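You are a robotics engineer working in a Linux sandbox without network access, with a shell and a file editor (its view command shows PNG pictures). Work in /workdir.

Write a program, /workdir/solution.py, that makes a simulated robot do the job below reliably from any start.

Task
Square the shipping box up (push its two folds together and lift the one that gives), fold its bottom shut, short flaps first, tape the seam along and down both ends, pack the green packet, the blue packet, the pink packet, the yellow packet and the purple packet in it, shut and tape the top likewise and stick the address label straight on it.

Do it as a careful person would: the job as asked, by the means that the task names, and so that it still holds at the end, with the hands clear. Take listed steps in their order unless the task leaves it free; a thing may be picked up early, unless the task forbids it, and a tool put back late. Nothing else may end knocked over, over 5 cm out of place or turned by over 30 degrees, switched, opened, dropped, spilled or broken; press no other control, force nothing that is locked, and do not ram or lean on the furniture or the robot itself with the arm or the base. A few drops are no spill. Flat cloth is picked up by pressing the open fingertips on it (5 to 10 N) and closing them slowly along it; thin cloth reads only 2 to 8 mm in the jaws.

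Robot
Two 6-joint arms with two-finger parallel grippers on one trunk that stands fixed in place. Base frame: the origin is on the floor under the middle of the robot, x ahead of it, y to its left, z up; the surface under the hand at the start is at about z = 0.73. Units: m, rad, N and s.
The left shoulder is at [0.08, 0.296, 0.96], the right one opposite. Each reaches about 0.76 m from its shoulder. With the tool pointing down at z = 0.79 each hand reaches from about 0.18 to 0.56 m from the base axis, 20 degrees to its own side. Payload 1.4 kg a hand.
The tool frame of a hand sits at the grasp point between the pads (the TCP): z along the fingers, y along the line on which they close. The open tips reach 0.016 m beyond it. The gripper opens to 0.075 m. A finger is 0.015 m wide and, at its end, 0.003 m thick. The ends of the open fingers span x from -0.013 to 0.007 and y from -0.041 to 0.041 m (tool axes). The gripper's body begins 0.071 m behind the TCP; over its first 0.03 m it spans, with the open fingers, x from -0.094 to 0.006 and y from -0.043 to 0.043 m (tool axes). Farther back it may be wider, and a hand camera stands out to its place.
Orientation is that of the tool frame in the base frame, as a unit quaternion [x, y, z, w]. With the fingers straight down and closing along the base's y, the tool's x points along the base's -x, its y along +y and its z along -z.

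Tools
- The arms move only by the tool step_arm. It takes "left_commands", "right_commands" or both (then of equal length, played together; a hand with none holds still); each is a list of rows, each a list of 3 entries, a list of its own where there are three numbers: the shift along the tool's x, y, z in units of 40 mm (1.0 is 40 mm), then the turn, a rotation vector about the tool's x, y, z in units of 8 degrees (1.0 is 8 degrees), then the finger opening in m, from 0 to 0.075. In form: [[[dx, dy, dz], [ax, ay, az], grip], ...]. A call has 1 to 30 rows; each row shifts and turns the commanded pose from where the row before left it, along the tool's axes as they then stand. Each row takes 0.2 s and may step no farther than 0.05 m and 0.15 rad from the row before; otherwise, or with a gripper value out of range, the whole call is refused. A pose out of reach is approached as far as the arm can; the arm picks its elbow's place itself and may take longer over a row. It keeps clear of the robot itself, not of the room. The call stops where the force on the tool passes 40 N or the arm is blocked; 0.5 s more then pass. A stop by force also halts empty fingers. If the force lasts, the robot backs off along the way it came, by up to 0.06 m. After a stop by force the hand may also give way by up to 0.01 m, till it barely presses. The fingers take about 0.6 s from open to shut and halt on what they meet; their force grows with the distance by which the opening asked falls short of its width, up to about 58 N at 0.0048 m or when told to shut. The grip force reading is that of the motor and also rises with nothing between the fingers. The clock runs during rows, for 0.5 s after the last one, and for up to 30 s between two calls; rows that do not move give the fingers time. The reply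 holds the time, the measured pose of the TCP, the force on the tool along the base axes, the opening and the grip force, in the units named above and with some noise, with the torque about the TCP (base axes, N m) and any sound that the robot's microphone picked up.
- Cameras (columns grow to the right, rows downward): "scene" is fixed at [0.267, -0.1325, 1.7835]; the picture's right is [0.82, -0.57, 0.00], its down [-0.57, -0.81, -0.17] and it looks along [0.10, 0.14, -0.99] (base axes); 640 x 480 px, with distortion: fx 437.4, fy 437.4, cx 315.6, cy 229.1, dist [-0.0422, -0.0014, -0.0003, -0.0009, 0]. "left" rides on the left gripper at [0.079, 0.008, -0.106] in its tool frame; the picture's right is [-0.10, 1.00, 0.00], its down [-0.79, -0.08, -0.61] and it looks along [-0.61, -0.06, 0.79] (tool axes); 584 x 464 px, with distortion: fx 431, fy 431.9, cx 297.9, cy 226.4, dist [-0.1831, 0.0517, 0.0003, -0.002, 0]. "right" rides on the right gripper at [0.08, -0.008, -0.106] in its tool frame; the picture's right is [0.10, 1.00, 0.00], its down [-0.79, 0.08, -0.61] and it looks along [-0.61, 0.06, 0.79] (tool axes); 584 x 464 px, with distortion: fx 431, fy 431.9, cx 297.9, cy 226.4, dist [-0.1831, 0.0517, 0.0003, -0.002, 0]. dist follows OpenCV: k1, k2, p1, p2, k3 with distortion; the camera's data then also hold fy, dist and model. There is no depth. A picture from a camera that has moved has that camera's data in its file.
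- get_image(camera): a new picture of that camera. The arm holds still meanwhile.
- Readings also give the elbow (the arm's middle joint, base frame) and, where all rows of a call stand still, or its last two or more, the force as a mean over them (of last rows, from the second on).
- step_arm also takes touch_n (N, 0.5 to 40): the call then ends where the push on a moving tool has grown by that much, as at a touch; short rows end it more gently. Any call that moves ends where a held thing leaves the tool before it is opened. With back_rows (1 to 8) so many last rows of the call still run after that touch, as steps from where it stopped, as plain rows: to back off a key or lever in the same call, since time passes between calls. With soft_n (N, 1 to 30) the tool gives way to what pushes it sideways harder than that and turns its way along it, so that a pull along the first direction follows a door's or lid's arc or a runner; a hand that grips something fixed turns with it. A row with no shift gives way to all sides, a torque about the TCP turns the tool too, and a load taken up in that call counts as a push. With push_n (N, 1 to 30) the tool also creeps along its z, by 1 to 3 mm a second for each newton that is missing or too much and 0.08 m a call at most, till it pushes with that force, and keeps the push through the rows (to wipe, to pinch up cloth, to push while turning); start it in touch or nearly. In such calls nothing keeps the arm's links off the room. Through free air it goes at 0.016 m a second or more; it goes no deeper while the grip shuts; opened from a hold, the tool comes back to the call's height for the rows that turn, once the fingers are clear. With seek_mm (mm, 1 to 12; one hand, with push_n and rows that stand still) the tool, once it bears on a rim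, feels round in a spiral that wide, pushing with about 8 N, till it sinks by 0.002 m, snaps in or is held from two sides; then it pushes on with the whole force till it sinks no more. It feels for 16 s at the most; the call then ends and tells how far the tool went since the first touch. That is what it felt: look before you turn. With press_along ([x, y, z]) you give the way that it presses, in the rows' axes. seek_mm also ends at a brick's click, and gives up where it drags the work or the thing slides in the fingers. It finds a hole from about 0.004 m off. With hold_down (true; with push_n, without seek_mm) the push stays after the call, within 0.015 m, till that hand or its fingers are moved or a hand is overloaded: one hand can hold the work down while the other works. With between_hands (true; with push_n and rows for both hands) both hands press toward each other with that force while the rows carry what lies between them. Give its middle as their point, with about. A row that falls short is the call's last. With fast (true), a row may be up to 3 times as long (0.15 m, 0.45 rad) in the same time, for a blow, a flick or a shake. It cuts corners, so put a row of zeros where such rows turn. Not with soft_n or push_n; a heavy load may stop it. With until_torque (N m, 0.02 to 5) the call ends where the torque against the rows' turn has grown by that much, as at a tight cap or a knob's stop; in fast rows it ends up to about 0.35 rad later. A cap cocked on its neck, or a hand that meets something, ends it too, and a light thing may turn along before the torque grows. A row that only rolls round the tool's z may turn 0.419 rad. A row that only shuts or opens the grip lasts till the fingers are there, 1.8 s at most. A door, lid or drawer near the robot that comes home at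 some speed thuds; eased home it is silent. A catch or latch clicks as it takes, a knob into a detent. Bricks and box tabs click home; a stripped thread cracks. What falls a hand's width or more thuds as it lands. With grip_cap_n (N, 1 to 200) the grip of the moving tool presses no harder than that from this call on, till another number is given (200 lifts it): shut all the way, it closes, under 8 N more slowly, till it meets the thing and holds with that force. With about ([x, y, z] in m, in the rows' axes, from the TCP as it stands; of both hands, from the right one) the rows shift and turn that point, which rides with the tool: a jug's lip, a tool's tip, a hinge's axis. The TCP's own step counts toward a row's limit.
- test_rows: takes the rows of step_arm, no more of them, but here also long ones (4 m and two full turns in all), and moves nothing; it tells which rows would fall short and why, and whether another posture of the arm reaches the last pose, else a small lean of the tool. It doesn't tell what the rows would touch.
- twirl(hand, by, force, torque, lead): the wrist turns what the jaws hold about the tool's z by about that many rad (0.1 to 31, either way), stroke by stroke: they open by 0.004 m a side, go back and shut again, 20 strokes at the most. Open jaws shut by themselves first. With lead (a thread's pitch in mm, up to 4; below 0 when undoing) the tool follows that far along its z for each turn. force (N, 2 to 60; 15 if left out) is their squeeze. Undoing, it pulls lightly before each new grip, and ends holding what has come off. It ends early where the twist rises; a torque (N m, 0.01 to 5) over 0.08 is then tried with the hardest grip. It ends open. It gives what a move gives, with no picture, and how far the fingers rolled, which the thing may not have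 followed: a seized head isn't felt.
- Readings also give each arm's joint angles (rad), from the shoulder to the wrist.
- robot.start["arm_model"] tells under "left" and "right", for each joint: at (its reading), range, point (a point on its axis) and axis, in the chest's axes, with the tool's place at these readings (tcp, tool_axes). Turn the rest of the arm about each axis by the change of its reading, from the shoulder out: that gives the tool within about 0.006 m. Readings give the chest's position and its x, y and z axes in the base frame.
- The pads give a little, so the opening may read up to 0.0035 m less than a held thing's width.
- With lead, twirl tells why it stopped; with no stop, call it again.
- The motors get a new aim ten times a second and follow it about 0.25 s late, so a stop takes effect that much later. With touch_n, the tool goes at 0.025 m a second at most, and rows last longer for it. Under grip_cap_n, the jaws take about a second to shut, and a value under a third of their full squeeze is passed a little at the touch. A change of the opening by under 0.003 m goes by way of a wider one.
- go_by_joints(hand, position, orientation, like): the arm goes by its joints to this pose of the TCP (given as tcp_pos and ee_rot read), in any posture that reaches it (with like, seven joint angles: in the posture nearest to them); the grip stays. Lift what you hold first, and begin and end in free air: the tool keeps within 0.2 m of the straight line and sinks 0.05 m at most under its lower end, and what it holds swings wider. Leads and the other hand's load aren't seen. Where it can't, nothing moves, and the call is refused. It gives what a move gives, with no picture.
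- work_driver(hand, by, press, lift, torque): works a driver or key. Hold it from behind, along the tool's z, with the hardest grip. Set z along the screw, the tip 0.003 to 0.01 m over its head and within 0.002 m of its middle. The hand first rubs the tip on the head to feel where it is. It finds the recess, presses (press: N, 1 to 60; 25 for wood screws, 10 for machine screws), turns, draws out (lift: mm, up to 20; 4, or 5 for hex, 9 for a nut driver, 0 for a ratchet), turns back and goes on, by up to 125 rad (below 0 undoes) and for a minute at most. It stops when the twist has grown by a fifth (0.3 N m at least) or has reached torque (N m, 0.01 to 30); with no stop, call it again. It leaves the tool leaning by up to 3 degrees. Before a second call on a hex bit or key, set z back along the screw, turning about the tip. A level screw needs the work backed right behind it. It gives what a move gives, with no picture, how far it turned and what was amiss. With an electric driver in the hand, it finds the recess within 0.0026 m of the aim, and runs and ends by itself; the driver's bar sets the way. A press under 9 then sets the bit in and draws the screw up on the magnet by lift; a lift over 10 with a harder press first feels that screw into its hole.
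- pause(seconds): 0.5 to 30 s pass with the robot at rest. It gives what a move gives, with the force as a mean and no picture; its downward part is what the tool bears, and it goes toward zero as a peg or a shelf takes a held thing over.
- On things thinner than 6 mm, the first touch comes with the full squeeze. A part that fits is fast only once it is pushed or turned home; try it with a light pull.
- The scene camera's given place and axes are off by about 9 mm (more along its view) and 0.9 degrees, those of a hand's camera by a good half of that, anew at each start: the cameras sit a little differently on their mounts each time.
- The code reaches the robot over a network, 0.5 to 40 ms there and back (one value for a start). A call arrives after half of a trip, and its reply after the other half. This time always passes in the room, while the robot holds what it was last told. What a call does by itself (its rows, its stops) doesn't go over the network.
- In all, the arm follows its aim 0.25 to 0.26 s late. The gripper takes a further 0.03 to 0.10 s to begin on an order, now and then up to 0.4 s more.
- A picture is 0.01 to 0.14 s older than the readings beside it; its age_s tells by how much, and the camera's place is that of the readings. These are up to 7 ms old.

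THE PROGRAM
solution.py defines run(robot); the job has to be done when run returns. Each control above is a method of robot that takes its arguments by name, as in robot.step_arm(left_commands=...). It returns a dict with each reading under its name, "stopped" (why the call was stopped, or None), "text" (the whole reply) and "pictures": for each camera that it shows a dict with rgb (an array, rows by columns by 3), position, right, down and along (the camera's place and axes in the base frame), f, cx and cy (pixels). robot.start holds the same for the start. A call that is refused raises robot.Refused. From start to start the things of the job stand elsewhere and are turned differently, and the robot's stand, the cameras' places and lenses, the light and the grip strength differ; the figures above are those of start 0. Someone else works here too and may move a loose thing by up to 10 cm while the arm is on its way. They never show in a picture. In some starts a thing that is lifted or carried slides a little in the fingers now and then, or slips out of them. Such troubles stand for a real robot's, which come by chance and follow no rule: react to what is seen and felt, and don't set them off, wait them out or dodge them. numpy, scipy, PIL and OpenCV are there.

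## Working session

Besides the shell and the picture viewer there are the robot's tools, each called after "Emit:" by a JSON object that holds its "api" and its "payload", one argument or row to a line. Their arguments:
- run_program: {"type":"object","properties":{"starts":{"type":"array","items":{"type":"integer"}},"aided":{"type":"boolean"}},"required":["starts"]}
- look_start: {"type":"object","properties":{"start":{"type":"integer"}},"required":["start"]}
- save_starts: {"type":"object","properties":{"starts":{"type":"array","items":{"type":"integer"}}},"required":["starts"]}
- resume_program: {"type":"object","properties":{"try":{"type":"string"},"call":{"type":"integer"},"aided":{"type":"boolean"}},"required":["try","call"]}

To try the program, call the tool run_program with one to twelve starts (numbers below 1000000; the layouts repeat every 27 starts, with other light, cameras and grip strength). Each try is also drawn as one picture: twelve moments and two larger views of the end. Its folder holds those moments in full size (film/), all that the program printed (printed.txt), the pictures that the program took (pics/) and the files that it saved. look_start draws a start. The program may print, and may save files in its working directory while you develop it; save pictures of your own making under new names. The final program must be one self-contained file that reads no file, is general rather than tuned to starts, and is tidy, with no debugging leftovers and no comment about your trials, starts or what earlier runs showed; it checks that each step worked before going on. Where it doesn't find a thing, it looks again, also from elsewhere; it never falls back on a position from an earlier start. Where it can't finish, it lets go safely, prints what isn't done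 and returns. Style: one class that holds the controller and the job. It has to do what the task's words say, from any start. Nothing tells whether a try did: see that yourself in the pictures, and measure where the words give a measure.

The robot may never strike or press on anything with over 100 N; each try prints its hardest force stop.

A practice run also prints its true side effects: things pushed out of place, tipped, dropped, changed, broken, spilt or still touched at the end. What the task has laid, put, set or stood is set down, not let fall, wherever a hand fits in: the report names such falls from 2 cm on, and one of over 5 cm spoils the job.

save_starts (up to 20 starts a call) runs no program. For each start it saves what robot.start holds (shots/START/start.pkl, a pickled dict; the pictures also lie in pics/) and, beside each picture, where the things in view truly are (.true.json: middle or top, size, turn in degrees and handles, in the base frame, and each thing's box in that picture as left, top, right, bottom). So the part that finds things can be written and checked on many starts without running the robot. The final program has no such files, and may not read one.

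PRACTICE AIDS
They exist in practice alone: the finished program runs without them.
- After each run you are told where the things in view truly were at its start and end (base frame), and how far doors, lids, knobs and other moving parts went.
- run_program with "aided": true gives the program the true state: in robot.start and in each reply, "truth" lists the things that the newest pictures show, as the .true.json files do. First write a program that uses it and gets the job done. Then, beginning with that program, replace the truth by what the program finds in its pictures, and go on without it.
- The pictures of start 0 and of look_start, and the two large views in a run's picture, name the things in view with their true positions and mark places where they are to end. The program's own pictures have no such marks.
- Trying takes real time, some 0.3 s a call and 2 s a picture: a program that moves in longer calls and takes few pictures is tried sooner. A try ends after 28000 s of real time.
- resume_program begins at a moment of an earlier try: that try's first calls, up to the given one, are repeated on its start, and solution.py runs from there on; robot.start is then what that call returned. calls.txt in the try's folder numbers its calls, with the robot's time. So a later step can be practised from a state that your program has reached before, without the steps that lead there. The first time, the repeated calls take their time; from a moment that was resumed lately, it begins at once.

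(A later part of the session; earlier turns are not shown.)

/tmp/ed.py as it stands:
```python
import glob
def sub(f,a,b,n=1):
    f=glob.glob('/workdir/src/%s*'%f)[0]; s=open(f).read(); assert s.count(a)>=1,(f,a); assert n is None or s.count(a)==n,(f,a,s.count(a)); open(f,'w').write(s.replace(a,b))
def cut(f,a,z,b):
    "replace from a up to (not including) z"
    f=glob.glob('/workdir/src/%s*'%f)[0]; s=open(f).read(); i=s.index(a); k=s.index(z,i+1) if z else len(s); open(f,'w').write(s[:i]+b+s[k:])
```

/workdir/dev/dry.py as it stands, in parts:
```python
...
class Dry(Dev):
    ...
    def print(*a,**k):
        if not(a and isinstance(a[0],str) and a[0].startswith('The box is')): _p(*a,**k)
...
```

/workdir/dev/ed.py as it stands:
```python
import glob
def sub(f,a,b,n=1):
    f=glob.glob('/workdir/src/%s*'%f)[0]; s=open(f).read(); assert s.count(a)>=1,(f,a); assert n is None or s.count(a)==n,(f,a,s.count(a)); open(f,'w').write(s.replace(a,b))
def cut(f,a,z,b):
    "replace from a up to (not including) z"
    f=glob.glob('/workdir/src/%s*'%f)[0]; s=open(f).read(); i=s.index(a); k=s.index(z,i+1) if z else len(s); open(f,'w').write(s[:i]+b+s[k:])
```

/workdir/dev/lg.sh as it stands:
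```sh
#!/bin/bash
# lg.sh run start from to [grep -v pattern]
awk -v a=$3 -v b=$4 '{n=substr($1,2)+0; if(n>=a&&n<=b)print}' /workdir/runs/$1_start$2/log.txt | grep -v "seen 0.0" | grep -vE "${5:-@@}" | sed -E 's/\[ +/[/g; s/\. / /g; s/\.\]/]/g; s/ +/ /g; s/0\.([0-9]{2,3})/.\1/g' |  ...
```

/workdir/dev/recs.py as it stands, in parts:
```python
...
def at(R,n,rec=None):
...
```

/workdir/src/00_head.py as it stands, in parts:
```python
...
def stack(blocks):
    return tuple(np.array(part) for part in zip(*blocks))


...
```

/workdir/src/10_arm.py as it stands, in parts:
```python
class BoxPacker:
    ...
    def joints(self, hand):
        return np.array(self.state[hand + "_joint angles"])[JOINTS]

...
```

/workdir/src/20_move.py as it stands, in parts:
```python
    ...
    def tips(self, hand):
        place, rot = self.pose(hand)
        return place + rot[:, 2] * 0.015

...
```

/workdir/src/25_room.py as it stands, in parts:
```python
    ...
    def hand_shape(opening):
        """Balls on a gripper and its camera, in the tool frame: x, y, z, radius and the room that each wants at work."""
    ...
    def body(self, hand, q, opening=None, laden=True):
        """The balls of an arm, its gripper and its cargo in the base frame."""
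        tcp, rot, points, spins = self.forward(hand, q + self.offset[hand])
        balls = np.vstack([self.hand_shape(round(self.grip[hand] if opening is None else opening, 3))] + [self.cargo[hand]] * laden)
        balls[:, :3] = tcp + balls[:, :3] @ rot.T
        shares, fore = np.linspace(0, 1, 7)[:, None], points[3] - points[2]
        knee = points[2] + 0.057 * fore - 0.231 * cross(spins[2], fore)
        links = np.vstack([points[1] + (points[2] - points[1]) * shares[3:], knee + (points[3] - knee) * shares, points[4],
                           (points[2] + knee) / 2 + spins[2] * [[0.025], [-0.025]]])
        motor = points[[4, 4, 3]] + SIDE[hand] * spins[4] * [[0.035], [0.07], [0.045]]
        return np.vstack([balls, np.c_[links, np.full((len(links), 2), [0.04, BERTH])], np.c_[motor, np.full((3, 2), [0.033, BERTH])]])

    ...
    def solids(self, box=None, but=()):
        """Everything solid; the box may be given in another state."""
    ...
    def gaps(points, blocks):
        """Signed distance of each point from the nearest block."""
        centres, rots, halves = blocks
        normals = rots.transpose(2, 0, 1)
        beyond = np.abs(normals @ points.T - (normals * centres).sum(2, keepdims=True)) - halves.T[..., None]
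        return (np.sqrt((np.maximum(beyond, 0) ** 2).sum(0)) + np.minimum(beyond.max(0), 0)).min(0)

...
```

```bash
cd /workdir; W=200 dev/lg.sh 057 22 245 253 " T box" | grep -v PLACE; echo; W=170 dev/lg.sh 057 17 237 241 " T box"| grep -v PLACE;  echo; W=170 dev/lg.sh 057 17 263 269 " T box"| grep -v PLACE; echo; W=170 dev/lg.sh 057 17 289 293 " T box"| grep -v PLACE; echo;  W=170 dev/lg.sh 057 2 268 304 " T box"| grep -vE "PLACE|see box|travel"
```

```text
#245 see box 1 0.0 SURE merit 1.98 seen 1.00 off [-1 -1 0] err [-1 -3 -0] rot[-0 0 0] skew 90/92
#245 see box 1 .01 SURE merit 2.00 seen 1.00 off [-1 -1 0] err [-1 -3 -0] rot[-0 0 0] skew 90/92
#245 APPROACH grasp pink left .86 [44.56 .14 -0.1 ]
#246 travel 591.7 |l [.672 .064 .797] e[1 -2 1] 0.4d F[0 0 -0] g65.7/0 
#249 see pink 2 0.0 SURE merit 1.91 seen .91 off [4 -3 0] err [4 -3 0] 0
#249 see pink 2 .01 SURE merit 1.99 seen .88 off [5 -3 0] err [5 -3 0] 0
#249 see box 1 0.0 SURE merit 1.83 seen .79 off [0 0 0] err [-1 -2 -0] rot[-0 0 0] skew 90/92
#249 see box 1 .01 SURE merit 1.84 seen .81 off [0 0 0] err [-1 -2 -0] rot[-0 0 0] skew 90/92
#250 grasp 595.3 |l [.673 .063 .74 ] e[-4 -0 -11] 1.5d F[2 -0 1] g65.7/0 
#251 grasp 597.6 |l [.678 .061 .748] e[2 -3 -2] 0.6d F[-0 -0 0] g43.1/18 
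#251 SETBACK a pose is out of the left arm's reach posture < move < grasp < fetch < pack
#251 RECOVER True False
#252 recover 599.1 |l [.679 .06 .748] e[0 -0 -1] 0.2d F[2 -0 -1] g42.2/49 |r [.259 -.405 1.073] e[-3 0 0] 0.5d F[0 -0 -1] g20.1/0 
#253 travel 599.8 |r [.267 -.407 1.073] e[-0 -1 -3] 0.5d F[-1 0 1] g20.1/0 
#253 SETBACK in recover a pose is out of the left arm's reach
#253 RECOVER True False

#237 see blue 1 0.0 SURE merit 2.25 seen 1.00 off [5 8 0] err [-0 -1 -0] -1
#237 see box 1 0.0 SURE merit 2.07 seen 1.00 off [-0 -0 0] err [-2 -3 -0] rot[-0 -0 0] skew 90/92
#237 APPROACH grasp blue right .85 [44.73 1.31 -0.6 ]
#238 travel 594.4 |r [.551 .127 .805] e[-0 1 3] 0.3d F[0 1 -1] g73.8/0 
#241 see blue 2 0.0 SURE merit 2.29 seen .82 off [1 8 0] err [1 7 -0] -0
#241 see box 1 0.0 SURE merit 2.43 seen .54 off [1 -2 0] err [-1 -5 -0] rot[0 -0 0] skew 90/92
#241 SETBACK a pose is out of the right arm's reach posture < move < grasp < fetch < pack
#241 RECOVER True False

#263 see box 1 0.0 SURE merit 2.04 seen 1.00 off [-4 1 0] err [-2 -3 -0] rot[-0 0 0] skew 90/92
#263 APPROACH grasp pink left .81 [47.54 9.36 .54]
#264 travel 657.7 |l [.635 .05 .794] e[2 -4 -1] 0.4d F[0 0 1] g65.6/0 
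#267 see pink 2 0.0 SURE merit 2.05 seen .76 off [4 2 0] err [3 1 0] -0
#267 see box 1 0.0 SURE merit 1.95 seen .96 off [0 1 0] err [-1 -2 -0] rot[0 -0 0] skew 90/92
#267 see box 1 .01 SURE merit 1.96 seen .97 off [0 1 0] err [-2 -2 -0] rot[0 -0 0] skew 90/92
#268 grasp 661.0 |l [.646 .056 .769] e[10 1 19] 2.4d F[1 -1 -2] g65.6/0 the left forearm leant on something, up to 8 N
#269 grasp 665.2 |l [.649 .06 .777] e[13 5 27] 2.9d F[2 -3 -4] g0.0/21 the left forearm leant on something, up to 16 N
#269 SETBACK the fingers have missed the pink packet grasp < fetch < pack
#269 RECOVER True False

#289 see box 1 0.0 SURE merit 2.05 seen 1.00 off [0 -0 0] err [-1 -3 -0] rot[-0 -0 0] skew 90/92
#289 APPROACH drag yellow left .99 [-0 0 -7.92 -29.14 53.45 44.07]
#290 travel 718.9 |l [.651 -.06 .794] e[1 -1 3] 0.5d F[1 -1 -1] g0.0/44 
#293 see yellow 2 0.0 SURE merit 2.21 seen .60 off [4 -2 0] err [4 -2 0] -6
#293 see box 1 0.0 SURE merit 1.64 seen .61 off [1 1 0] err [-1 -2 -0] rot[0 0 -0] skew 90/92
#293 see box 1 .01 SURE merit 1.69 seen .62 off [1 1 0] err [-1 -2 -0] rot[0 0 -0] skew 90/92
#293 SETBACK a pose is out of the left arm's reach posture < move < drag < choose_pick < pack
#293 RECOVER True False

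#268 STEP 8 packing the yellow packet t=658 cpu=151
#269 APPROACH drag yellow left 1.00 [0 0 47.29 -58.3 59.13 3.13]
#273 see yellow 2 0.0 SURE merit 2.39 seen .94 off [0 -3 0] err [-0 -3 0] -0
#274 drag 675.6 |l [.658 -.041 .77 ] e[1 -0 4] 0.3d F[1 -1 -4] g0.0/42 
#275 drag 679.3 |l [.601 .061 .796] e[1 2 -0] 0.4d F[-0 -0 1] g0.0/41 
#278 see yellow 1 0.0 no merit -.54 seen 1.00 off [0 0 0] err [-60 104 0] -0
#278 see yellow 1 .01 no merit -.54 seen 1.00 off [-36 -12 0] err [-96 92 0] -0
#278 see yellow 1 0.5 SURE merit 2.23 seen 1.00 off [61 -105 0] err [0 -1 0] -1
#278 see yellow 1 0.5 no merit 1.04 seen .99 off [45 -96 0] err [-15 8 9] -8
#278 see yellow 1 0.5 no merit 1.21 seen 1.00 off [42 -118 0] err [-18 -14 23] 1
#278 APPROACH drag yellow left 1.00 [0 -0 31.24 -56.32 57.93 36.2 ]
#282 see yellow 2 0.0 SURE merit 2.46 seen .92 off [-1 -4 0] err [-0 -4 0] -0
#283 drag 698.2 |l [.659 -.043 .772] e[2 -1 5] 0.6d F[1 -1 -4] g0.0/42 
#284 drag 701.9 |l [0.6 .061 .793] e[2 4 -2] 0.5d F[-1 0 1] g0.0/42 
#287 see yellow 1 0.0 no merit -.54 seen 1.00 off [0 0 0] err [-60 103 0] -1
#287 see yellow 1 .01 no merit -.54 seen 1.00 off [-36 -12 0] err [-96 91 0] -1
#287 see yellow 1 0.5 SURE merit 2.17 seen 1.00 off [60 -104 0] err [0 -1 0] -0
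#287 see yellow 1 0.5 no merit 1.12 seen .97 off [44 -95 0] err [-16 8 9] -7
#287 see yellow 1 0.5 no merit 1.21 seen 1.00 off [42 -118 0] err [-17 -15 23] 4
#287 APPROACH drag yellow left 1.00 [-0 -0 56.85 -61.85 54.57 8.08]
#291 see yellow 2 0.0 SURE merit 2.01 seen .99 off [-1 -2 0] err [-0 -2 0] -0
#292 drag 720.8 |l [.661 -.04 .771] e[1 -1 3] 0.4d F[0 -1 -4] g0.0/41 
#293 drag 725.4 |l [.535 .063 .796] e[1 2 -1] 0.4d F[-0 -0 1] g0.0/42 
#296 see yellow 1 0.0 no merit -.54 seen 1.00 off [0 0 0] err [-130 109 0] -0
#296 see yellow 1 .01 no merit -.54 seen .96 off [-39 12 0] err [-169 121 0] -0
#296 see yellow 1 0.5 SURE merit 2.21 seen 1.00 off [130 -109 0] err [0 -1 0] -0
#296 see yellow 1 0.5 no merit 1.12 seen .98 off [115 -101 0] err [-15 8 9] -8
#296 see yellow 1 0.5 no merit 1.19 seen 1.00 off [112 -123 0] err [-18 -15 23] 1
#296 APPROACH drag yellow left 1.00 [0 -0 4.95 -63.09 55.91 4.89]
#300 see yellow 2 0.0 SURE merit 2.21 seen .97 off [-0 -2 0] err [-0 -3 0] -2
#301 drag 744.6 |l [.663 -.04 .772] e[2 -1 5] 0.7d F[0 -0 -4] g0.0/42 
#302 drag 746.3 |l [.616 -.004 .747] e[44 -42 -47] 7.1d F[-13 15 18] g0.0/42 stopped in row 6 (left hand): the force on the tool passed its limit at 40 N (the readings ar
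#302 SETBACK stopped in row 6 (left hand): the force on the tool passed its limit at 40 N (the readings are from after the stop); the commanded pose is now the measured o
#302 RECOVER True False
#303 recover 748.0 |l [.622 -.004 .753] e[6 -0 5] 1.3d F[-0 -0 -0] g20.0/0 |r [.263 -.399 1.072] e[0 0 0] 0.0d F[0 0 0] g60.3/0 
#304 back_off 749.5 |l [.607 .015 .771] e[-2 3 -6] 0.9d F[-0 0 1] g20.0/0 
```

```bash
cd /workdir; cat > /tmp/e7.py <<'E'
exec(open('/workdir/dev/ed.py').read())
sub('25','''                           (points[2] + knee) / 2 + spins[2] * [[0.025], [-0.025]]])''','''                           (points[2] + knee) / 2 + spins[2] * [[0.025], [-0.025]],
                           (points[2] + 2 * knee + points[3]) / 4 + spins[2] * [[0.028], [-0.028]]])''')
E
python3 /tmp/e7.py; cat > /tmp/t8.py <<'E'
exec(open('/workdir/dev/recs.py').read())
for R,n,h,name in (('057_start17',268,'left','pink'),('057_start17',269,'left','pink'),('057_start2',274,'left','yellow'),('057_start2',283,'left','yellow'),('057_start2',301,'left','yellow'),('057_start2',302,'left','yellow'),('057_start2',314,'left','yellow')):
    d=at('/workdir/runs/'+R,n); q=d.joints(h); B=d.body(h,q); S=d.solids()
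    G=np.array([d.gaps(B[:,:3],stack([b]))-B[:,3] for b in S]); N=len(d.hand_shape(0.0))
    o=np.argsort(G.min(1))[:4]
    print(R,n,'q',q.round(2),'tips',d.tips(h),'thing',d.things[name][0],[('blk%d %s'%(i,S[i][0].round(2)),'ball %d'%(G[i].argmin()-N*(G[i].argmin()>=N)+1000*(G[i].argmin()>=N)),round(G[i].min()*1000)) for i in o])
E
python3 /tmp/t8.py
```

```text
057_start17 268 q [ 0.3   1.44  0.45  0.58  0.95 -0.71] tips [0.65  0.045 0.759] thing [0.638 0.05  0.742] [('blk12 [0.64 0.05 0.74]', 'ball 3', 10), ('blk0 [0.5  0.   0.23]', 'ball 3', 34), ('blk25 [0.25 0.1  0.88]', 'ball 1002', 35), ('blk24 [0.36 0.21 0.87]', 'ball 1002', 37)]
057_start17 269 q [ 0.29  1.44  0.43  0.6   0.94 -0.72] tips [0.654 0.049 0.767] thing [0.638 0.05  0.742] [('blk12 [0.64 0.05 0.74]', 'ball 3', 20), ('blk25 [0.25 0.1  0.88]', 'ball 1002', 37), ('blk24 [0.36 0.21 0.87]', 'ball 1002', 38), ('blk0 [0.5  0.   0.23]', 'ball 140', 43)]
057_start2 274 q [ 0.48  1.31  0.93 -0.09  1.09 -1.14] tips [ 0.665 -0.052  0.763] thing [0.6   0.061 0.744] [('blk12 [0.6  0.06 0.74]', 'ball 131', 12), ('blk7 [ 0.54 -0.12  0.77]', 'ball 51', 19), ('blk25 [0.42 0.08 0.88]', 'ball 1009', 24), ('blk0 [0.5  0.   0.23]', 'ball 140', 28)]
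057_start2 283 q [ 0.48  1.34  0.81 -0.01  1.13 -0.85] tips [ 0.666 -0.054  0.764] thing [0.601 0.06  0.744] [('blk12 [0.6  0.06 0.74]', 'ball 140', -8), ('blk0 [0.5  0.   0.23]', 'ball 140', 20), ('blk7 [ 0.54 -0.12  0.77]', 'ball 47', 29), ('blk25 [0.42 0.08 0.88]', 'ball 1008', 31)]
057_start2 301 q [ 0.45  1.41  0.64  0.19  1.   -1.17] tips [ 0.668 -0.051  0.764] thing [0.569 0.034 0.744] [('blk7 [ 0.54 -0.12  0.77]', 'ball 51', 29), ('blk0 [0.5  0.   0.23]', 'ball 140', 32), ('blk25 [0.42 0.08 0.88]', 'ball 1008', 35), ('blk12 [0.57 0.03 0.74]', 'ball 72', 36)]
057_start2 302 q [ 0.44  1.21  1.06  0.14  1.05 -1.23] tips [ 0.62  -0.014  0.737] thing [0.569 0.034 0.744] [('blk12 [0.57 0.03 0.74]', 'ball 39', 13), ('blk0 [0.5  0.   0.23]', 'ball 3', 14), ('blk25 [0.42 0.08 0.88]', 'ball 1009', 31), ('blk7 [ 0.54 -0.12  0.77]', 'ball 71', 40)]
057_start2 314 q [ 0.44  1.34  0.89 -0.01  1.42  1.59] tips [ 0.664 -0.052  0.76 ] thing [0.601 0.06  0.744] [('blk12 [0.6  0.06 0.74]', 'ball 120', 16), ('blk25 [0.42 0.08 0.88]', 'ball 1008', 21), ('blk7 [ 0.54 -0.12  0.77]', 'ball 137', 28), ('blk8 [ 0.49 -0.12  0.79]', 'ball 146', 32)]
```

```bash
cd /workdir && wc -l src/* && cat src/00_head* src/10_arm* src/20_move*
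```

```text
   191 src/00_head.py
   115 src/10_arm.py
   150 src/20_move.py
   235 src/25_room.py
   192 src/30_calib.py
   144 src/35_see.py
    61 src/40_box.py
   158 src/42_find.py
   126 src/45_square.py
   136 src/50_turn.py
   115 src/55_flaps.py
   144 src/60_gun.py
   136 src/65_tape.py
   171 src/70_pack.py
    83 src/75_label.py
    61 src/80_job.py
  2218 total
"""Square up, tape, pack, close and label a shipping box with two soft six-joint arms."""
from collections import namedtuple
from contextlib import contextmanager, suppress
from functools import lru_cache, partial

import cv2
import numpy as np
from scipy.spatial.distance import cdist
from scipy.spatial.transform import Rotation

HANDS = ("left", "right")
SIDE = {"left": 1.0, "right": -1.0}
OTHER = {"left": "right", "right": "left"}
JOINTS = [0, 1, 3, 4, 5, 6]
X, Y, Z = np.eye(3)
CORNERS = np.array([(u, v, w) for u in (-1, 1) for v in (-1, 1) for w in (-1, 1)], float)
OPEN = 0.075
TABLE = 0.73
ARM_ROOT, SHOULDER = np.array([0.06, 0.3, 0.0]), 0.02  # the left arm's upright axis from the chest; the shoulder from it
LINKS = np.array([[0.0, 0.0, 0.264], [-0.06, 0.0, 0.245], [0.0, 0.0, 0.074]])  # of an arm that points straight up
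WRIST_TO_TCP = np.array([0.044, 0.0, 0.1662])
FINGER = np.array([(0.012, -0.0045, 0.02), (0.012, 0.0105, 0.02), (-0.02, -0.0045, 0.02), (0.012, 0.0245, -0.06),
                   (-0.07, -0.0045, -0.07), (0.012, -0.0045, -0.07), (-0.07, 0.0525, -0.07)])  # a hull round a shut finger
STIFFNESS = np.array([80.0, 80.0, 80.0, 10.0, 10.0, 10.0])  # N m per rad
MOST_STRAIN = 0.465  # rad by which the aim may be turned beyond the hand
MOST_LAG = (0.04, 0.0038)  # how far the aim may stay beyond the hand before the arm counts as blocked, and how much more per N
FRICTION = np.array([0.005, 0.012, 0.0125, 0.009, 0.008, 0.007])  # rad by which a joint trails its aim

# Postures (joint readings, the same for both arms): out of the way, and a tour that shows every joint's offset.
PARK = np.array([-0.45, -0.5, 1.9, 1.1, 1.57, 0.0])
TOUR = np.array([[0.0, -0.5, 1.9, 1.2, 1.5, -1.7], [0.7, -0.1, 2.4, 0.1, 2.2, -1.7], [0.9, 0.7, 1.2, 1.1, 2.3, -1.8],
                 [0.7, 0.7, 1.1, 0.9, 1.4, -1.3], [-0.1, 0.7, 1.4, 1.2, 0.8, -0.1], [0.4, 0.0, 2.3, 0.0, 0.8, 1.8],
                 [-0.1, 0.5, 1.4, 1.4, 0.8, 1.8], [0.9, 0.5, 1.1, 1.3, 1.8, 1.6], [0.3, 0.0, 1.7, 1.3, 1.5, 0.3]])

# A waypoint: the TCP, the tool's axes, the opening (None keeps it) and the force (and torque) to push with.
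Way = namedtuple("Way", "place rot opening push", defaults=(None, (0.0, 0.0, 0.0)))

# The outcome of a search: how roomy the best route is, the route, its joint readings and its parameters.
Choice = namedtuple("Choice", "score route path values")

# The outcome of a look: whether the thing was recognised, how well, what share of it is in sight, and its pose.
Sighting = namedtuple("Sighting", "sure merit seen pose")

# The box. Its axes run along the seam, from the front wall to the back wall, and from the bottom to the top.
# Walls are in the order left, right, front, back; flaps[0] are the bottom's angles (0 open, 90 shut), flaps[1] the top's.
Box = namedtuple("Box", "centre rot skew flaps")
LENGTH, WIDTH, CARD, FLAP = 0.24, 0.17, 0.0035, 0.086
END = LENGTH / 2 + CARD
SHORT, LONG = (0, 1), (2, 3)
HALF_HEIGHT = np.array([0.047, 0.047, 0.0505, 0.0505])
REACH = (0.066, 0.066, 0.071, 0.071)  # how far from its crease a flap is pushed
SPRUNG = 50  # the angle to which long flaps spring back
OVERFOLD = 144  # the angle at which the short flaps are held, so that they spring back to shut
SPREAD = 0.055  # the opening with which one hand holds both long flaps
CREASE = ([0, 16, 60, 100, 150], [0, 1.9, 2.1, 1.7, 1.1])  # a flap's angle, and its moment in N m per m of crease
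SQUEEZE = 7.0  # with which both hands hold the box to roll it
ROLLING, LIFTS = np.r_[0, 0, np.linspace(0, 1, 7), 1, 1], np.r_[0, 0, [0.03] * 7, 0, 0]  # the stages of a roll
FLOOR = TABLE + 2 * CARD

PACKETS = {"green": (0.08, 0.05, 0.032), "blue": (0.082, 0.052, 0.03), "pink": (0.068, 0.044, 0.024),
           "yellow": (0.075, 0.046, 0.028), "purple": (0.074, 0.05, 0.024)}
# The short flaps stay shut only if they are bent far down inside, so the packets lie in two layers across the box's middle.
# A slot is a place along the seam, across it and above the floor, and a turn from the seam.
SLOTS = {"green": (0.0, 0.008, 0.0, 0), "blue": (0.0, -0.055, 0.0, 0), "pink": (0.0, 0.002, 0.0, 0),
         "yellow": (0.0, 0.041, 0.032, 90), "purple": (0.0, -0.041, 0.03, 90)}
# The hand can't set packets down at the long walls, so it pushes them there by opening its fingers beside them.
# The fingertips' steps are given as a place across the seam, a height and an opening.
SHOVES = {"green": ((-0.03, 0.05, 0.0), (-0.03, 0.017, 0.0), (-0.015, 0.017, 0.03), (-0.008, 0.017, OPEN), (-0.008, 0.05, 0.06)),
          "blue": ((0.004, 0.05, 0.0), (0.004, 0.017, 0.0), (0.002, 0.017, 0.03), (0.0, 0.017, 0.06), (0.0, 0.05, 0.05))}
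NAMES = {name: name + " packet" for name in PACKETS} | {"box": "box", "gun": "tape gun", "label": "label"}
BITE = 0.014  # how far below a packet's top the fingertips go

LABEL = np.array([0.114, 0.076])
PINCH = 0.015  # how much of the label's end the fingers take

# The tape gun lying on its side: x to its nose, z up, from the middle of its outline.
ROLLER, ROLLER_RADIUS = np.array([0.139, -0.051, 0.0]), 0.012
ROLL, ROLL_RADIUS = np.array([0.035, 0.008, 0.0]), 0.054
HANDLE = np.array([-0.055, -0.0175, -0.019])  # where the fingertips go
RIM, RIM_RADIUS = np.array([0.0345, 0.01, 0.024]), 0.056  # the upper edge of the roll
FOOT = np.linspace([-0.0265, -0.027, -0.024], [-0.0265, -0.019, -0.024], 5)  # the front edge of the handle's foot
LEANS = {False: (15, 45), True: (-15, 30)}  # with which the hand clears the roll, in a forward grasp and a backward one
BACKWARD_LEAN = 8.0
TAILS = (0.055, 0.047)  # how far the bottom's tape and the top's go down the end walls
WALL_PRESS, TOP_PRESS = 4.7, 6.0  # enough to stick the tape, too little to twist the gun in the jaws
HOLD_PRESS = 13.5  # with which the right hand holds the box meanwhile
LAST_TILT, CUT_TILT = -52.0, -28.0  # on the far wall the blade stands clear at the first and bites at the second
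GUN_MASS, GUN_BALANCE, GUN_HEIGHT = 0.47, np.array([-0.01, -0.005, 0.0]), 0.029

# The palest colours that count fully, as the logarithms of red and of blue over green, against the table's grey.
HUES = {"green": (-0.24, -0.19), "blue": (-0.15, 0.13), "pink": (0.16, 0.057), "yellow": (0.05, -0.36), "purple": (0.06, 0.11),
        "box": (0.11, -0.19), "gun": (0.5, -0.075)}
CELL = 0.003  # of a plan: a picture as it falls on a level plane, rows along x and columns along y
PLAN_X, PLAN_Y = np.arange(0.05, 0.95, CELL), np.arange(-0.45, 0.85, CELL)

# Solid things are blocks: a centre, axes and half sizes. A loose thing has them in its own frame, whose origin
# is so high, and is known by the outline of its coloured parts.
UPRIGHT = np.eye(3)
FIXED = [(np.array([0.5, 0.0, TABLE - 0.5]), UPRIGHT, np.array([2.0, 2.0, 0.5])),
         (np.array([0.055, 0.0, 0.85]), UPRIGHT, np.array([0.115, 0.41, 0.04])),
         (np.array([-0.02, 0.0, 1.3]), UPRIGHT, np.array([0.04, 0.04, 0.45])),
         *((ARM_ROOT * [1, side, 1] + Z * 0.94, UPRIGHT, np.array([0.042, 0.042, 0.06])) for side in (1, -1))]
HEIGHTS = {name: TABLE + size[2] / 2 for name, size in PACKETS.items()} | {"gun": TABLE + GUN_HEIGHT, "label": TABLE + 0.075}
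SOLIDS = {name: [(np.zeros(3), UPRIGHT, np.array(size) / 2)] for name, size in PACKETS.items()} | {
    "label": [((0.026, 0.0, -0.0375), UPRIGHT, (0.059, 0.06, 0.0375)), ((-0.028, 0.0, -0.013), UPRIGHT, (0.029, 0.038, 0.015))],
    "gun": [((-0.093, -0.017, 0.0), UPRIGHT, (0.062, 0.012, 0.016)), (ROLL, UPRIGHT, (ROLL_RADIUS, ROLL_RADIUS, GUN_HEIGHT)),
            ((0.115, -0.03, 0.0), UPRIGHT, (0.038, 0.033, GUN_HEIGHT))]}
OUTLINES = SOLIDS | {
    "label": [(np.zeros(3), UPRIGHT, (*LABEL / 2, 0.0003))],
    "gun": [((-0.09, -0.0175, 0.0), UPRIGHT, (0.063, 0.009, 0.015))] + [
        (ROLL + Z * (GUN_HEIGHT - 0.002), Rotation.from_euler("z", yaw, degrees=True).as_matrix(), (0.0365, 0.0065, 0.001))
        for yaw in range(0, 180, 20)]}
BERTH = 0.016  # the room that moving parts want around them
TRIES = 7  # of each step of the job


class Setback(Exception):
    """A step can't be done as things stand."""


class Halted(Setback):
    """The robot has ended a move early without touching anything."""


def unit(v):
    v = np.asarray(v, float)
    return v / np.sqrt(v @ v)


def turn(vector):
    """Rotation matrix of a rotation vector."""
    return cv2.Rodrigues(np.asarray(vector, float))[0]


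def spun(axis, angles):
    """Rotation matrices about the x, y or z axis (0, 1, 2)."""
    out, i, k = np.zeros(np.shape(angles) + (3, 3)), (axis + 1) % 3, (axis + 2) % 3
    cos, sin = np.cos(angles), np.sin(angles)
    out[..., axis, axis], out[..., i, i], out[..., k, k], out[..., k, i], out[..., i, k] = 1, cos, cos, sin, -sin
    return out


def about(axis, degrees):
    return turn(unit(axis) * np.radians(degrees))


def turn_of(matrix):
    """Rotation vector of a rotation matrix."""
    return Rotation.from_matrix(matrix).as_rotvec()


def axes(z, y):
    """Tool axes with the fingers along z, closing as nearly as possible along y."""
    z = unit(z)
    y = unit(y - z * np.dot(y, z))
    return np.array([cross(y, z), y, z]).T


def leaning(forward, leftward, spin=0.0):
    """Tool axes with the fingers down, leaning toward +x and +y and spun about the vertical by so many degrees."""
    return axes([np.tan(np.radians(forward)), np.tan(np.radians(leftward)), -1], about(Z, spin) @ Y)


def heading(v):
    return np.degrees(np.arctan2(v[1], v[0]))


def touch(point, rot, opening=None, push=(0.0, 0.0, 0.0)):
    """The waypoint that brings the fingertips to a point."""
    return Way(point - rot[:, 2] * 0.015, rot, opening, np.array(push, float))


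def skew(v):
    out = np.zeros(v.shape[:-1] + (3, 3))
    out[..., 2, 1], out[..., 0, 2], out[..., 1, 0] = v[..., 0], v[..., 1], v[..., 2]
    return out - np.swapaxes(out, -1, -2)


def cross(a, b):
    return a[..., [1, 2, 0]] * b[..., [2, 0, 1]] - a[..., [2, 0, 1]] * b[..., [1, 2, 0]]


def stack(blocks):
    return tuple(np.array(part) for part in zip(*blocks))


def placed(blocks, centre, rot):
    """Blocks that are given in a thing's own frame, in the base frame."""
    return [(centre + rot @ middle, rot @ own, np.array(half)) for middle, own, half in blocks]


class BoxPacker:
    """Controller and job. Poses are true poses in a frame level with the table; joints are as the motors read them."""

    def __init__(self, robot):
        self.robot = robot
        self.state = robot.start
        self.base = (np.array(self.state["chest axes"]).T, np.array(self.state["chest position"]))
        self.low, self.high = np.array(self.state["arm_model"]["left"]["range"])[JOINTS].T
        self.low[2] = 0.4  # short of the straight elbow
        self.offset = {hand: np.zeros(6) for hand in HANDS}
        self.aim = {hand: self.joints(hand) for hand in HANDS}
        self.goal = dict(self.aim)
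        self.lead = {hand: np.zeros(6) for hand in HANDS}
        self.push = {hand: np.zeros(6) for hand in HANDS}
        self.grip = dict.fromkeys(HANDS, OPEN)
        self.adrift = set()  # arms whose aim is known only roughly
        self.sounds = []
        self.holding = dict.fromkeys(HANDS)  # the name of what a hand carries, its mass and centre, and balls on it
        self.load = dict.fromkeys(HANDS)
        self.cargo = {hand: np.zeros((0, 5)) for hand in HANDS}
        self.way_back = self.gun_hold = self.gun_home = None
        self.hold_down = None  # the waypoint at which the right hand keeps the long flaps shut
        self.veer = 0.0  # by how much the gun turns from the seam toward its far end, to stay in reach
        self.fixed, self.edge = list(FIXED), None
        self.box, self.maybe = None, []  # the state in which the box is expected, and others in which it may be
        self.springy = False  # whether only a hand keeps the long flaps shut
        self.things, self.packed, self.lost = {}, {}, set()  # poses on the table and in the box, and names without one
        self.alarms = 0  # how many times in a row things have seemed to be moved
        self.random = np.random.default_rng(0)
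        self.roominess = np.zeros(20)  # at the waypoints of the routes last rated; the tightest is looked at first
        self.mount, self.lens, self.grey = {}, {}, {}
        for name, picture in self.state["pictures"].items():
            place = np.array(picture["position"])
            rot = Rotation.from_matrix(np.column_stack([picture[k] for k in ("right", "down", "along")])).as_matrix()
            if name in HANDS:
                tcp, tool = self.forward(name, self.joints(name))[:2]
                place, rot = tool.T @ (place - tcp), tool.T @ rot
            self.mount[name] = (place, rot)
            self.lens[name] = (np.array([[picture["f"], 0, picture["cx"]], [0, picture["fy"], picture["cy"]], [0, 0, 1]]),
                               np.array(picture["dist"], float))

    # ---------------------------------------------------------------- kinematics (for one posture or a stack)

    def forward(self, hand, q):
        """TCP, tool axes, and a point and the direction of each joint's axis."""
        side, (chest, origin) = SIDE[hand], self.base
        plane = chest @ spun(2, -side * q[..., 0])
        links = plane[..., None, :, :] @ spun(1, np.cumsum(q[..., 1:4], -1))
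        tool = links[..., 2, :, :] @ spun(0, side * (np.pi / 2 - q[..., 4])) @ spun(2, -side * q[..., 5])
        points, spins = np.zeros(q.shape + (3,)), np.empty(q.shape + (3,))
        points[..., 0, :] = origin + chest @ (ARM_ROOT * [1, side, 1])
        points[..., 1, :] = plane[..., 0] * SHOULDER
        points[..., 2:5, :] = (links @ LINKS[:, :, None])[..., 0]
        points = np.cumsum(points, -2)
        spins[..., 0, :], spins[..., 1:4, :] = -side * chest[:, 2], plane[..., None, :, 1]
        spins[..., 4, :], spins[..., 5, :] = -side * links[..., 2, :, 0], -side * tool[..., 2]
        return points[..., 5, :] + tool @ WRIST_TO_TCP, tool, points, spins

    def sag(self, hand, q):
        """How far the links lie from the motors' readings under their own weight and the load."""
        tcp, rot, points, spins = self.forward(hand, q)
        mass, centre = self.load[hand] or (0.0, np.zeros(3))
        masses = np.array([0.0, 1.3, 0.9, 0.45, 0.35, 0.75 + mass])
        last = tcp + rot @ (0.75 * np.array([-0.035, 0, -0.095]) + mass * centre) / masses[5]
        centres = np.concatenate([(points[..., :5, :] + points[..., 1:, :]) / 2, last[..., None, :]], -2)
        beyond = np.triu(np.ones((6, 6))) * masses
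        lever = beyond @ centres - beyond.sum(1)[:, None] * points
        torque = 9.81 * (spins[..., 1] * lever[..., 0] - spins[..., 0] * lever[..., 1]) * [0, 1, 1, 1, 1, 1]
        return np.radians(torque * [0, 0.04, 0.04, 0.25, 0.25, 0.25] + 0.15 * np.tanh(torque / 0.05))

    def true_joints(self, hand, q):
        return q + self.offset[hand] + self.sag(hand, q)

    def pose_at(self, hand, q):
        return self.forward(hand, self.true_joints(hand, q))[:2]

    def joints(self, hand):
        return np.array(self.state[hand + "_joint angles"])[JOINTS]

    def pose(self, hand):
        """Where the hand truly is."""
        return self.pose_at(hand, self.joints(hand))

    def target(self, hand):
        """Where the hand was last sent."""
        return self.pose_at(hand, self.goal[hand])

    def inverse(self, hand, place, rot):
        """Elbow-up joint readings for a pose; they leave their range the more, the farther it is out of reach."""
        side, (chest, origin) = SIDE[hand], self.base
        wrist = (place - rot @ WRIST_TO_TCP - origin) @ chest - ARM_ROOT * [1, side, 1]
        yaw = np.arctan2(wrist[..., 1], wrist[..., 0])
        tool = spun(2, -yaw) @ chest.T @ rot
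        pitch = np.arctan2(-tool[..., 2, 2], tool[..., 0, 2]) + np.pi / 2
        out = np.hypot(wrist[..., 0], wrist[..., 1]) - SHOULDER - LINKS[2, 2] * np.sin(pitch)
        up = wrist[..., 2] - LINKS[2, 2] * np.cos(pitch)
        upper, fore = np.linalg.norm(LINKS[:2], axis=1)
        stretch = (out ** 2 + up ** 2 - upper ** 2 - fore ** 2) / (2 * upper * fore)
        bend = np.arccos(np.clip(stretch, -1, 1)) - np.maximum(stretch - 1, 0)
        shoulder = np.arctan2(out, up) - np.arctan2(fore * np.sin(bend), upper + fore * np.cos(bend))
        elbow = bend - np.arctan2(LINKS[1, 0], LINKS[1, 2])
        q = np.stack([-side * yaw, shoulder, elbow, pitch - shoulder - elbow, np.arccos(np.clip(-side * tool[..., 1, 2], -1, 1)),
                      -side * np.arctan2(tool[..., 1, 0], tool[..., 1, 1])], -1)
        return q - self.offset[hand] - self.sag(hand, q)

    def slack(self, q):
        """How far the joints are from the nearest end of their range."""
        return np.minimum(q - self.low, self.high - q).min()

    def posture(self, hand, place, rot):
        q = self.inverse(hand, place, rot)
        if self.slack(q) < 0.03:
            raise Setback("a pose is out of the %s arm's reach" % hand)
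        return q

    # ---------------------------------------------------------------- motion

    def wrench_map(self, hand, q):
        """Joint torques per force and torque at the TCP, and the wrench that bears the hand's load."""
        tcp, rot, points, spins = self.forward(hand, q + self.offset[hand])
        mass, centre = self.load[hand] or (0.0, np.zeros(3))
        weight = 9.81 * mass * Z
        return np.hstack([cross(spins, tcp - points), spins]), np.r_[weight, cross(rot @ centre, weight)]

    def effort(self, hand, arm=np.zeros(3)):
        """The force with which the hand pushes, so far from the TCP, from how far its joints trail their aim."""
        q = self.joints(hand)
        jac, load = self.wrench_map(hand, q)
        torque = STIFFNESS * (self.aim[hand] - q - 0.7 * self.lead[hand]) - jac @ load
        trust = 1 / (STIFFNESS * FRICTION)
        return np.linalg.lstsq((jac[:, :3] + jac[:, 3:] @ skew(arm)) * trust[:, None], torque * trust, rcond=None)[0]

    def bear_down(self, hand, way, force):
        """The waypoint with the fingertips pressing down with a force, or with as much of it as the arm can keep up."""
        jac = self.wrench_map(hand, self.inverse(hand, *way[:2]))[0][:, :3]
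        push = -Z * min(force, 2 * MOST_LAG[0] / np.linalg.norm(jac.T @ (jac[:, 2] / STIFFNESS)))
        return way._replace(push=np.r_[push, cross(way.rot[:, 2] * 0.015, push)])

    def send(self, tracks, **options):
        """Play tracks (hand -> a row each of joints, opening and push)."""
        count = max(len(track) for track in tracks.values())
        for first in range(0, count, 30):
            commands = {}
            for hand, track in tracks.items():
                place, rot = self.forward(hand, self.aim[hand])[:2]
                rows = []
                for i in range(first, min(count, first + 30)):
                    q, self.grip[hand], self.push[hand] = track[min(i, len(track) - 1)]
                    self.lead[hand] = np.clip(self.lead[hand] + 4 * (q - self.goal[hand]), -FRICTION, FRICTION)
                    jac, load = self.wrench_map(hand, q)
                    strain = self.lead[hand] + jac @ (self.push[hand] + load) / STIFFNESS
                    strain *= min(1.0, MOST_STRAIN / (np.linalg.norm(jac[:, 3:].T @ strain) + 1e-9))
                    if i == min(count, first + 30) - 1:
                        most = MOST_LAG[0] + MOST_LAG[1] * np.linalg.norm((self.push[hand] + load)[:3])
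                        strain *= min(1.0, most / (np.linalg.norm(jac[:, :3].T @ strain) + 1e-9))
                    aim = np.clip(q + strain, self.low + 0.02, self.high - 0.02)
                    while True:
                        new_place, new_rot = self.forward(hand, aim)[:2]
                        shift, twist = rot.T @ (new_place - place), turn_of(rot.T @ new_rot)
                        if np.linalg.norm(shift) < 0.049 and np.linalg.norm(twist) < 0.148:
                            break
                        aim = aim + 0.15 * (self.aim[hand] - aim)
                    self.goal[hand], self.aim[hand] = q, aim
                    rows.append([(shift / 0.04).tolist(), (np.degrees(twist) / 8).tolist(), float(self.grip[hand])])
                    place, rot = new_place, new_rot
                commands[hand + "_commands"] = rows
            self.state = self.robot.step_arm(**commands, **options)
            self.sounds += (self.state.get("heard") or "").replace(",", " ").split()
            self.heed_stop(tracks)

    def heed_stop(self, moved):
        """A stop takes the strain off both arms. An arm that only sags under its load may be taken for blocked."""
        stop = self.state["stopped"]
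        if not stop and "out of reach" not in self.state["text"]:
            return
        near = all(np.linalg.norm(self.pose(hand)[0] - self.target(hand)[0]) < 0.04 for hand in moved)
        for hand in HANDS if stop else moved:
            jac, load = self.wrench_map(hand, self.joints(hand))
            self.goal[hand], self.aim[hand] = self.joints(hand), self.joints(hand) + jac @ load / STIFFNESS
            self.lead[hand], self.push[hand] = np.zeros(6), np.zeros(6)
            self.adrift.add(hand)
        raise Setback(stop) if stop and not ("blocked" in stop and near) else Halted(stop or "a pose is out of reach")

    def resync(self):
        """After a stop the robot's aim is known only roughly. Set it anew, and take up the hold on the flaps again."""
        for hand in sorted(self.adrift):
            place, rot = self.forward(hand, self.aim[hand])[:2]
            back = np.array(self.state["chest axes"]).T @ self.base[0].T
            place = self.state["chest position"] + back @ (place - self.base[1])
            with suppress(self.robot.Refused):
                self.state = self.robot.go_by_joints(hand=hand, position=place.tolist(),
                                                     orientation=Rotation.from_matrix(back @ rot).as_quat().tolist(),
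                                                     like=self.state[hand + "_joint angles"])
                if not self.state["stopped"]:
                    self.adrift.discard(hand)
        if self.hold_down and not self.push["right"].any():
            self.move(0.06, right=self.hold_down)

    @staticmethod
    def rows_between(a, b, speed):
        """How many rows it takes from one pose to another."""
        return max(np.linalg.norm(b[0] - a[0]) / min(0.042, speed * 0.2),
                   np.linalg.norm(turn_of(a[1].T @ b[1])) / min(0.13, speed * 0.8 + 0.03))

    def swing(self, speed=0.2, **paths):
        """Go through joint readings, or lists of them, on straight lines in joint space."""
        self.resync()
        tracks = {}
        for hand, path in paths.items():
            here, rows = self.goal[hand], []
            for there in np.reshape(path, (-1, 6)):
                shares = np.linspace(0, 1, 13)
                poses = [self.forward(hand, here + (there - here) * share) for share in shares]
                clock = np.cumsum([0] + [self.rows_between(a, b, speed) + 1e-6 for a, b in zip(poses, poses[1:])])
                rows += [here + (there - here) * np.interp(t, clock, shares) for t in np.linspace(0, clock[-1], int(clock[-1]) + 2)[1:]]
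                rows.append(there)
                here = there
            tracks[hand] = [(q, self.grip[hand], np.zeros(6)) for q in rows[:-1]]
        self.send(tracks)

    def move(self, speed=0.1, wait=0, options=None, **routes):
        """Move one hand or both on straight lines through a waypoint or a list of them."""
        routes = {hand: route if isinstance(route, list) else [route] for hand, route in routes.items()}
        here = {hand: Way(*self.target(hand), self.grip[hand], self.push[hand]) for hand in routes}
        tracks = {hand: [] for hand in routes}
        for k in range(max(len(route) for route in routes.values())):
            there, count = {}, 1
            for hand, route in routes.items():
                way = Way(*route[min(k, len(route) - 1)])
                there[hand] = way._replace(opening=here[hand].opening if way.opening is None else way.opening,
                                           push=np.r_[way.push, np.zeros(3)][:6])
                count = max(count, self.rows_between(here[hand], way, speed),
                            np.linalg.norm((there[hand].push - here[hand].push)[:3]) / (1 + 10 * speed))
            for hand in routes:
                a, b = here[hand], there[hand]
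                twist = turn_of(a.rot.T @ b.rot)
                tracks[hand] += [(self.posture(hand, a.place + (b.place - a.place) * share, a.rot @ turn(twist * share)),
                                  b.opening, a.push + (b.push - a.push) * share)
                                 for share in np.linspace(0, 1, int(np.ceil(count)) + 1)[1:]]
            here = there
        self.send({hand: track + track[-1:] * wait for hand, track in tracks.items()}, **(options or {}))

    def fingers(self, wait=3, options=None, **openings):
        self.send({hand: [(self.goal[hand], opening, self.push[hand])] * wait for hand, opening in openings.items()},
                  **(options or {}))

    def move_both(self, speed, steps):
        self.move(speed, **{hand: [step[hand] for step in steps] for hand in HANDS})

    def back_off(self, hand):
        """Let a hand stop pushing and draw back a little: along its fingers, if it can, and upward."""
        place, rot = self.target(hand)
        shifts = [shift for shift in (Z * 0.015 - rot[:, 2] * 0.022, Z * 0.02) if self.slack(self.inverse(hand, place + shift, rot)) > 0.03]
        self.move(0.07, **{hand: [Way(place + shift, rot) for shift in [0 * Z] + shifts[:1]]})

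    def free_hands(self):
        return HANDS[:1] if self.hold_down else HANDS

    def tips(self, hand):
        place, rot = self.pose(hand)
        return place + rot[:, 2] * 0.015

    def let_go(self, hand):
        """Note that a hand carries nothing any more."""
        self.holding[hand], self.load[hand], self.cargo[hand] = None, None, np.zeros((0, 5))
```

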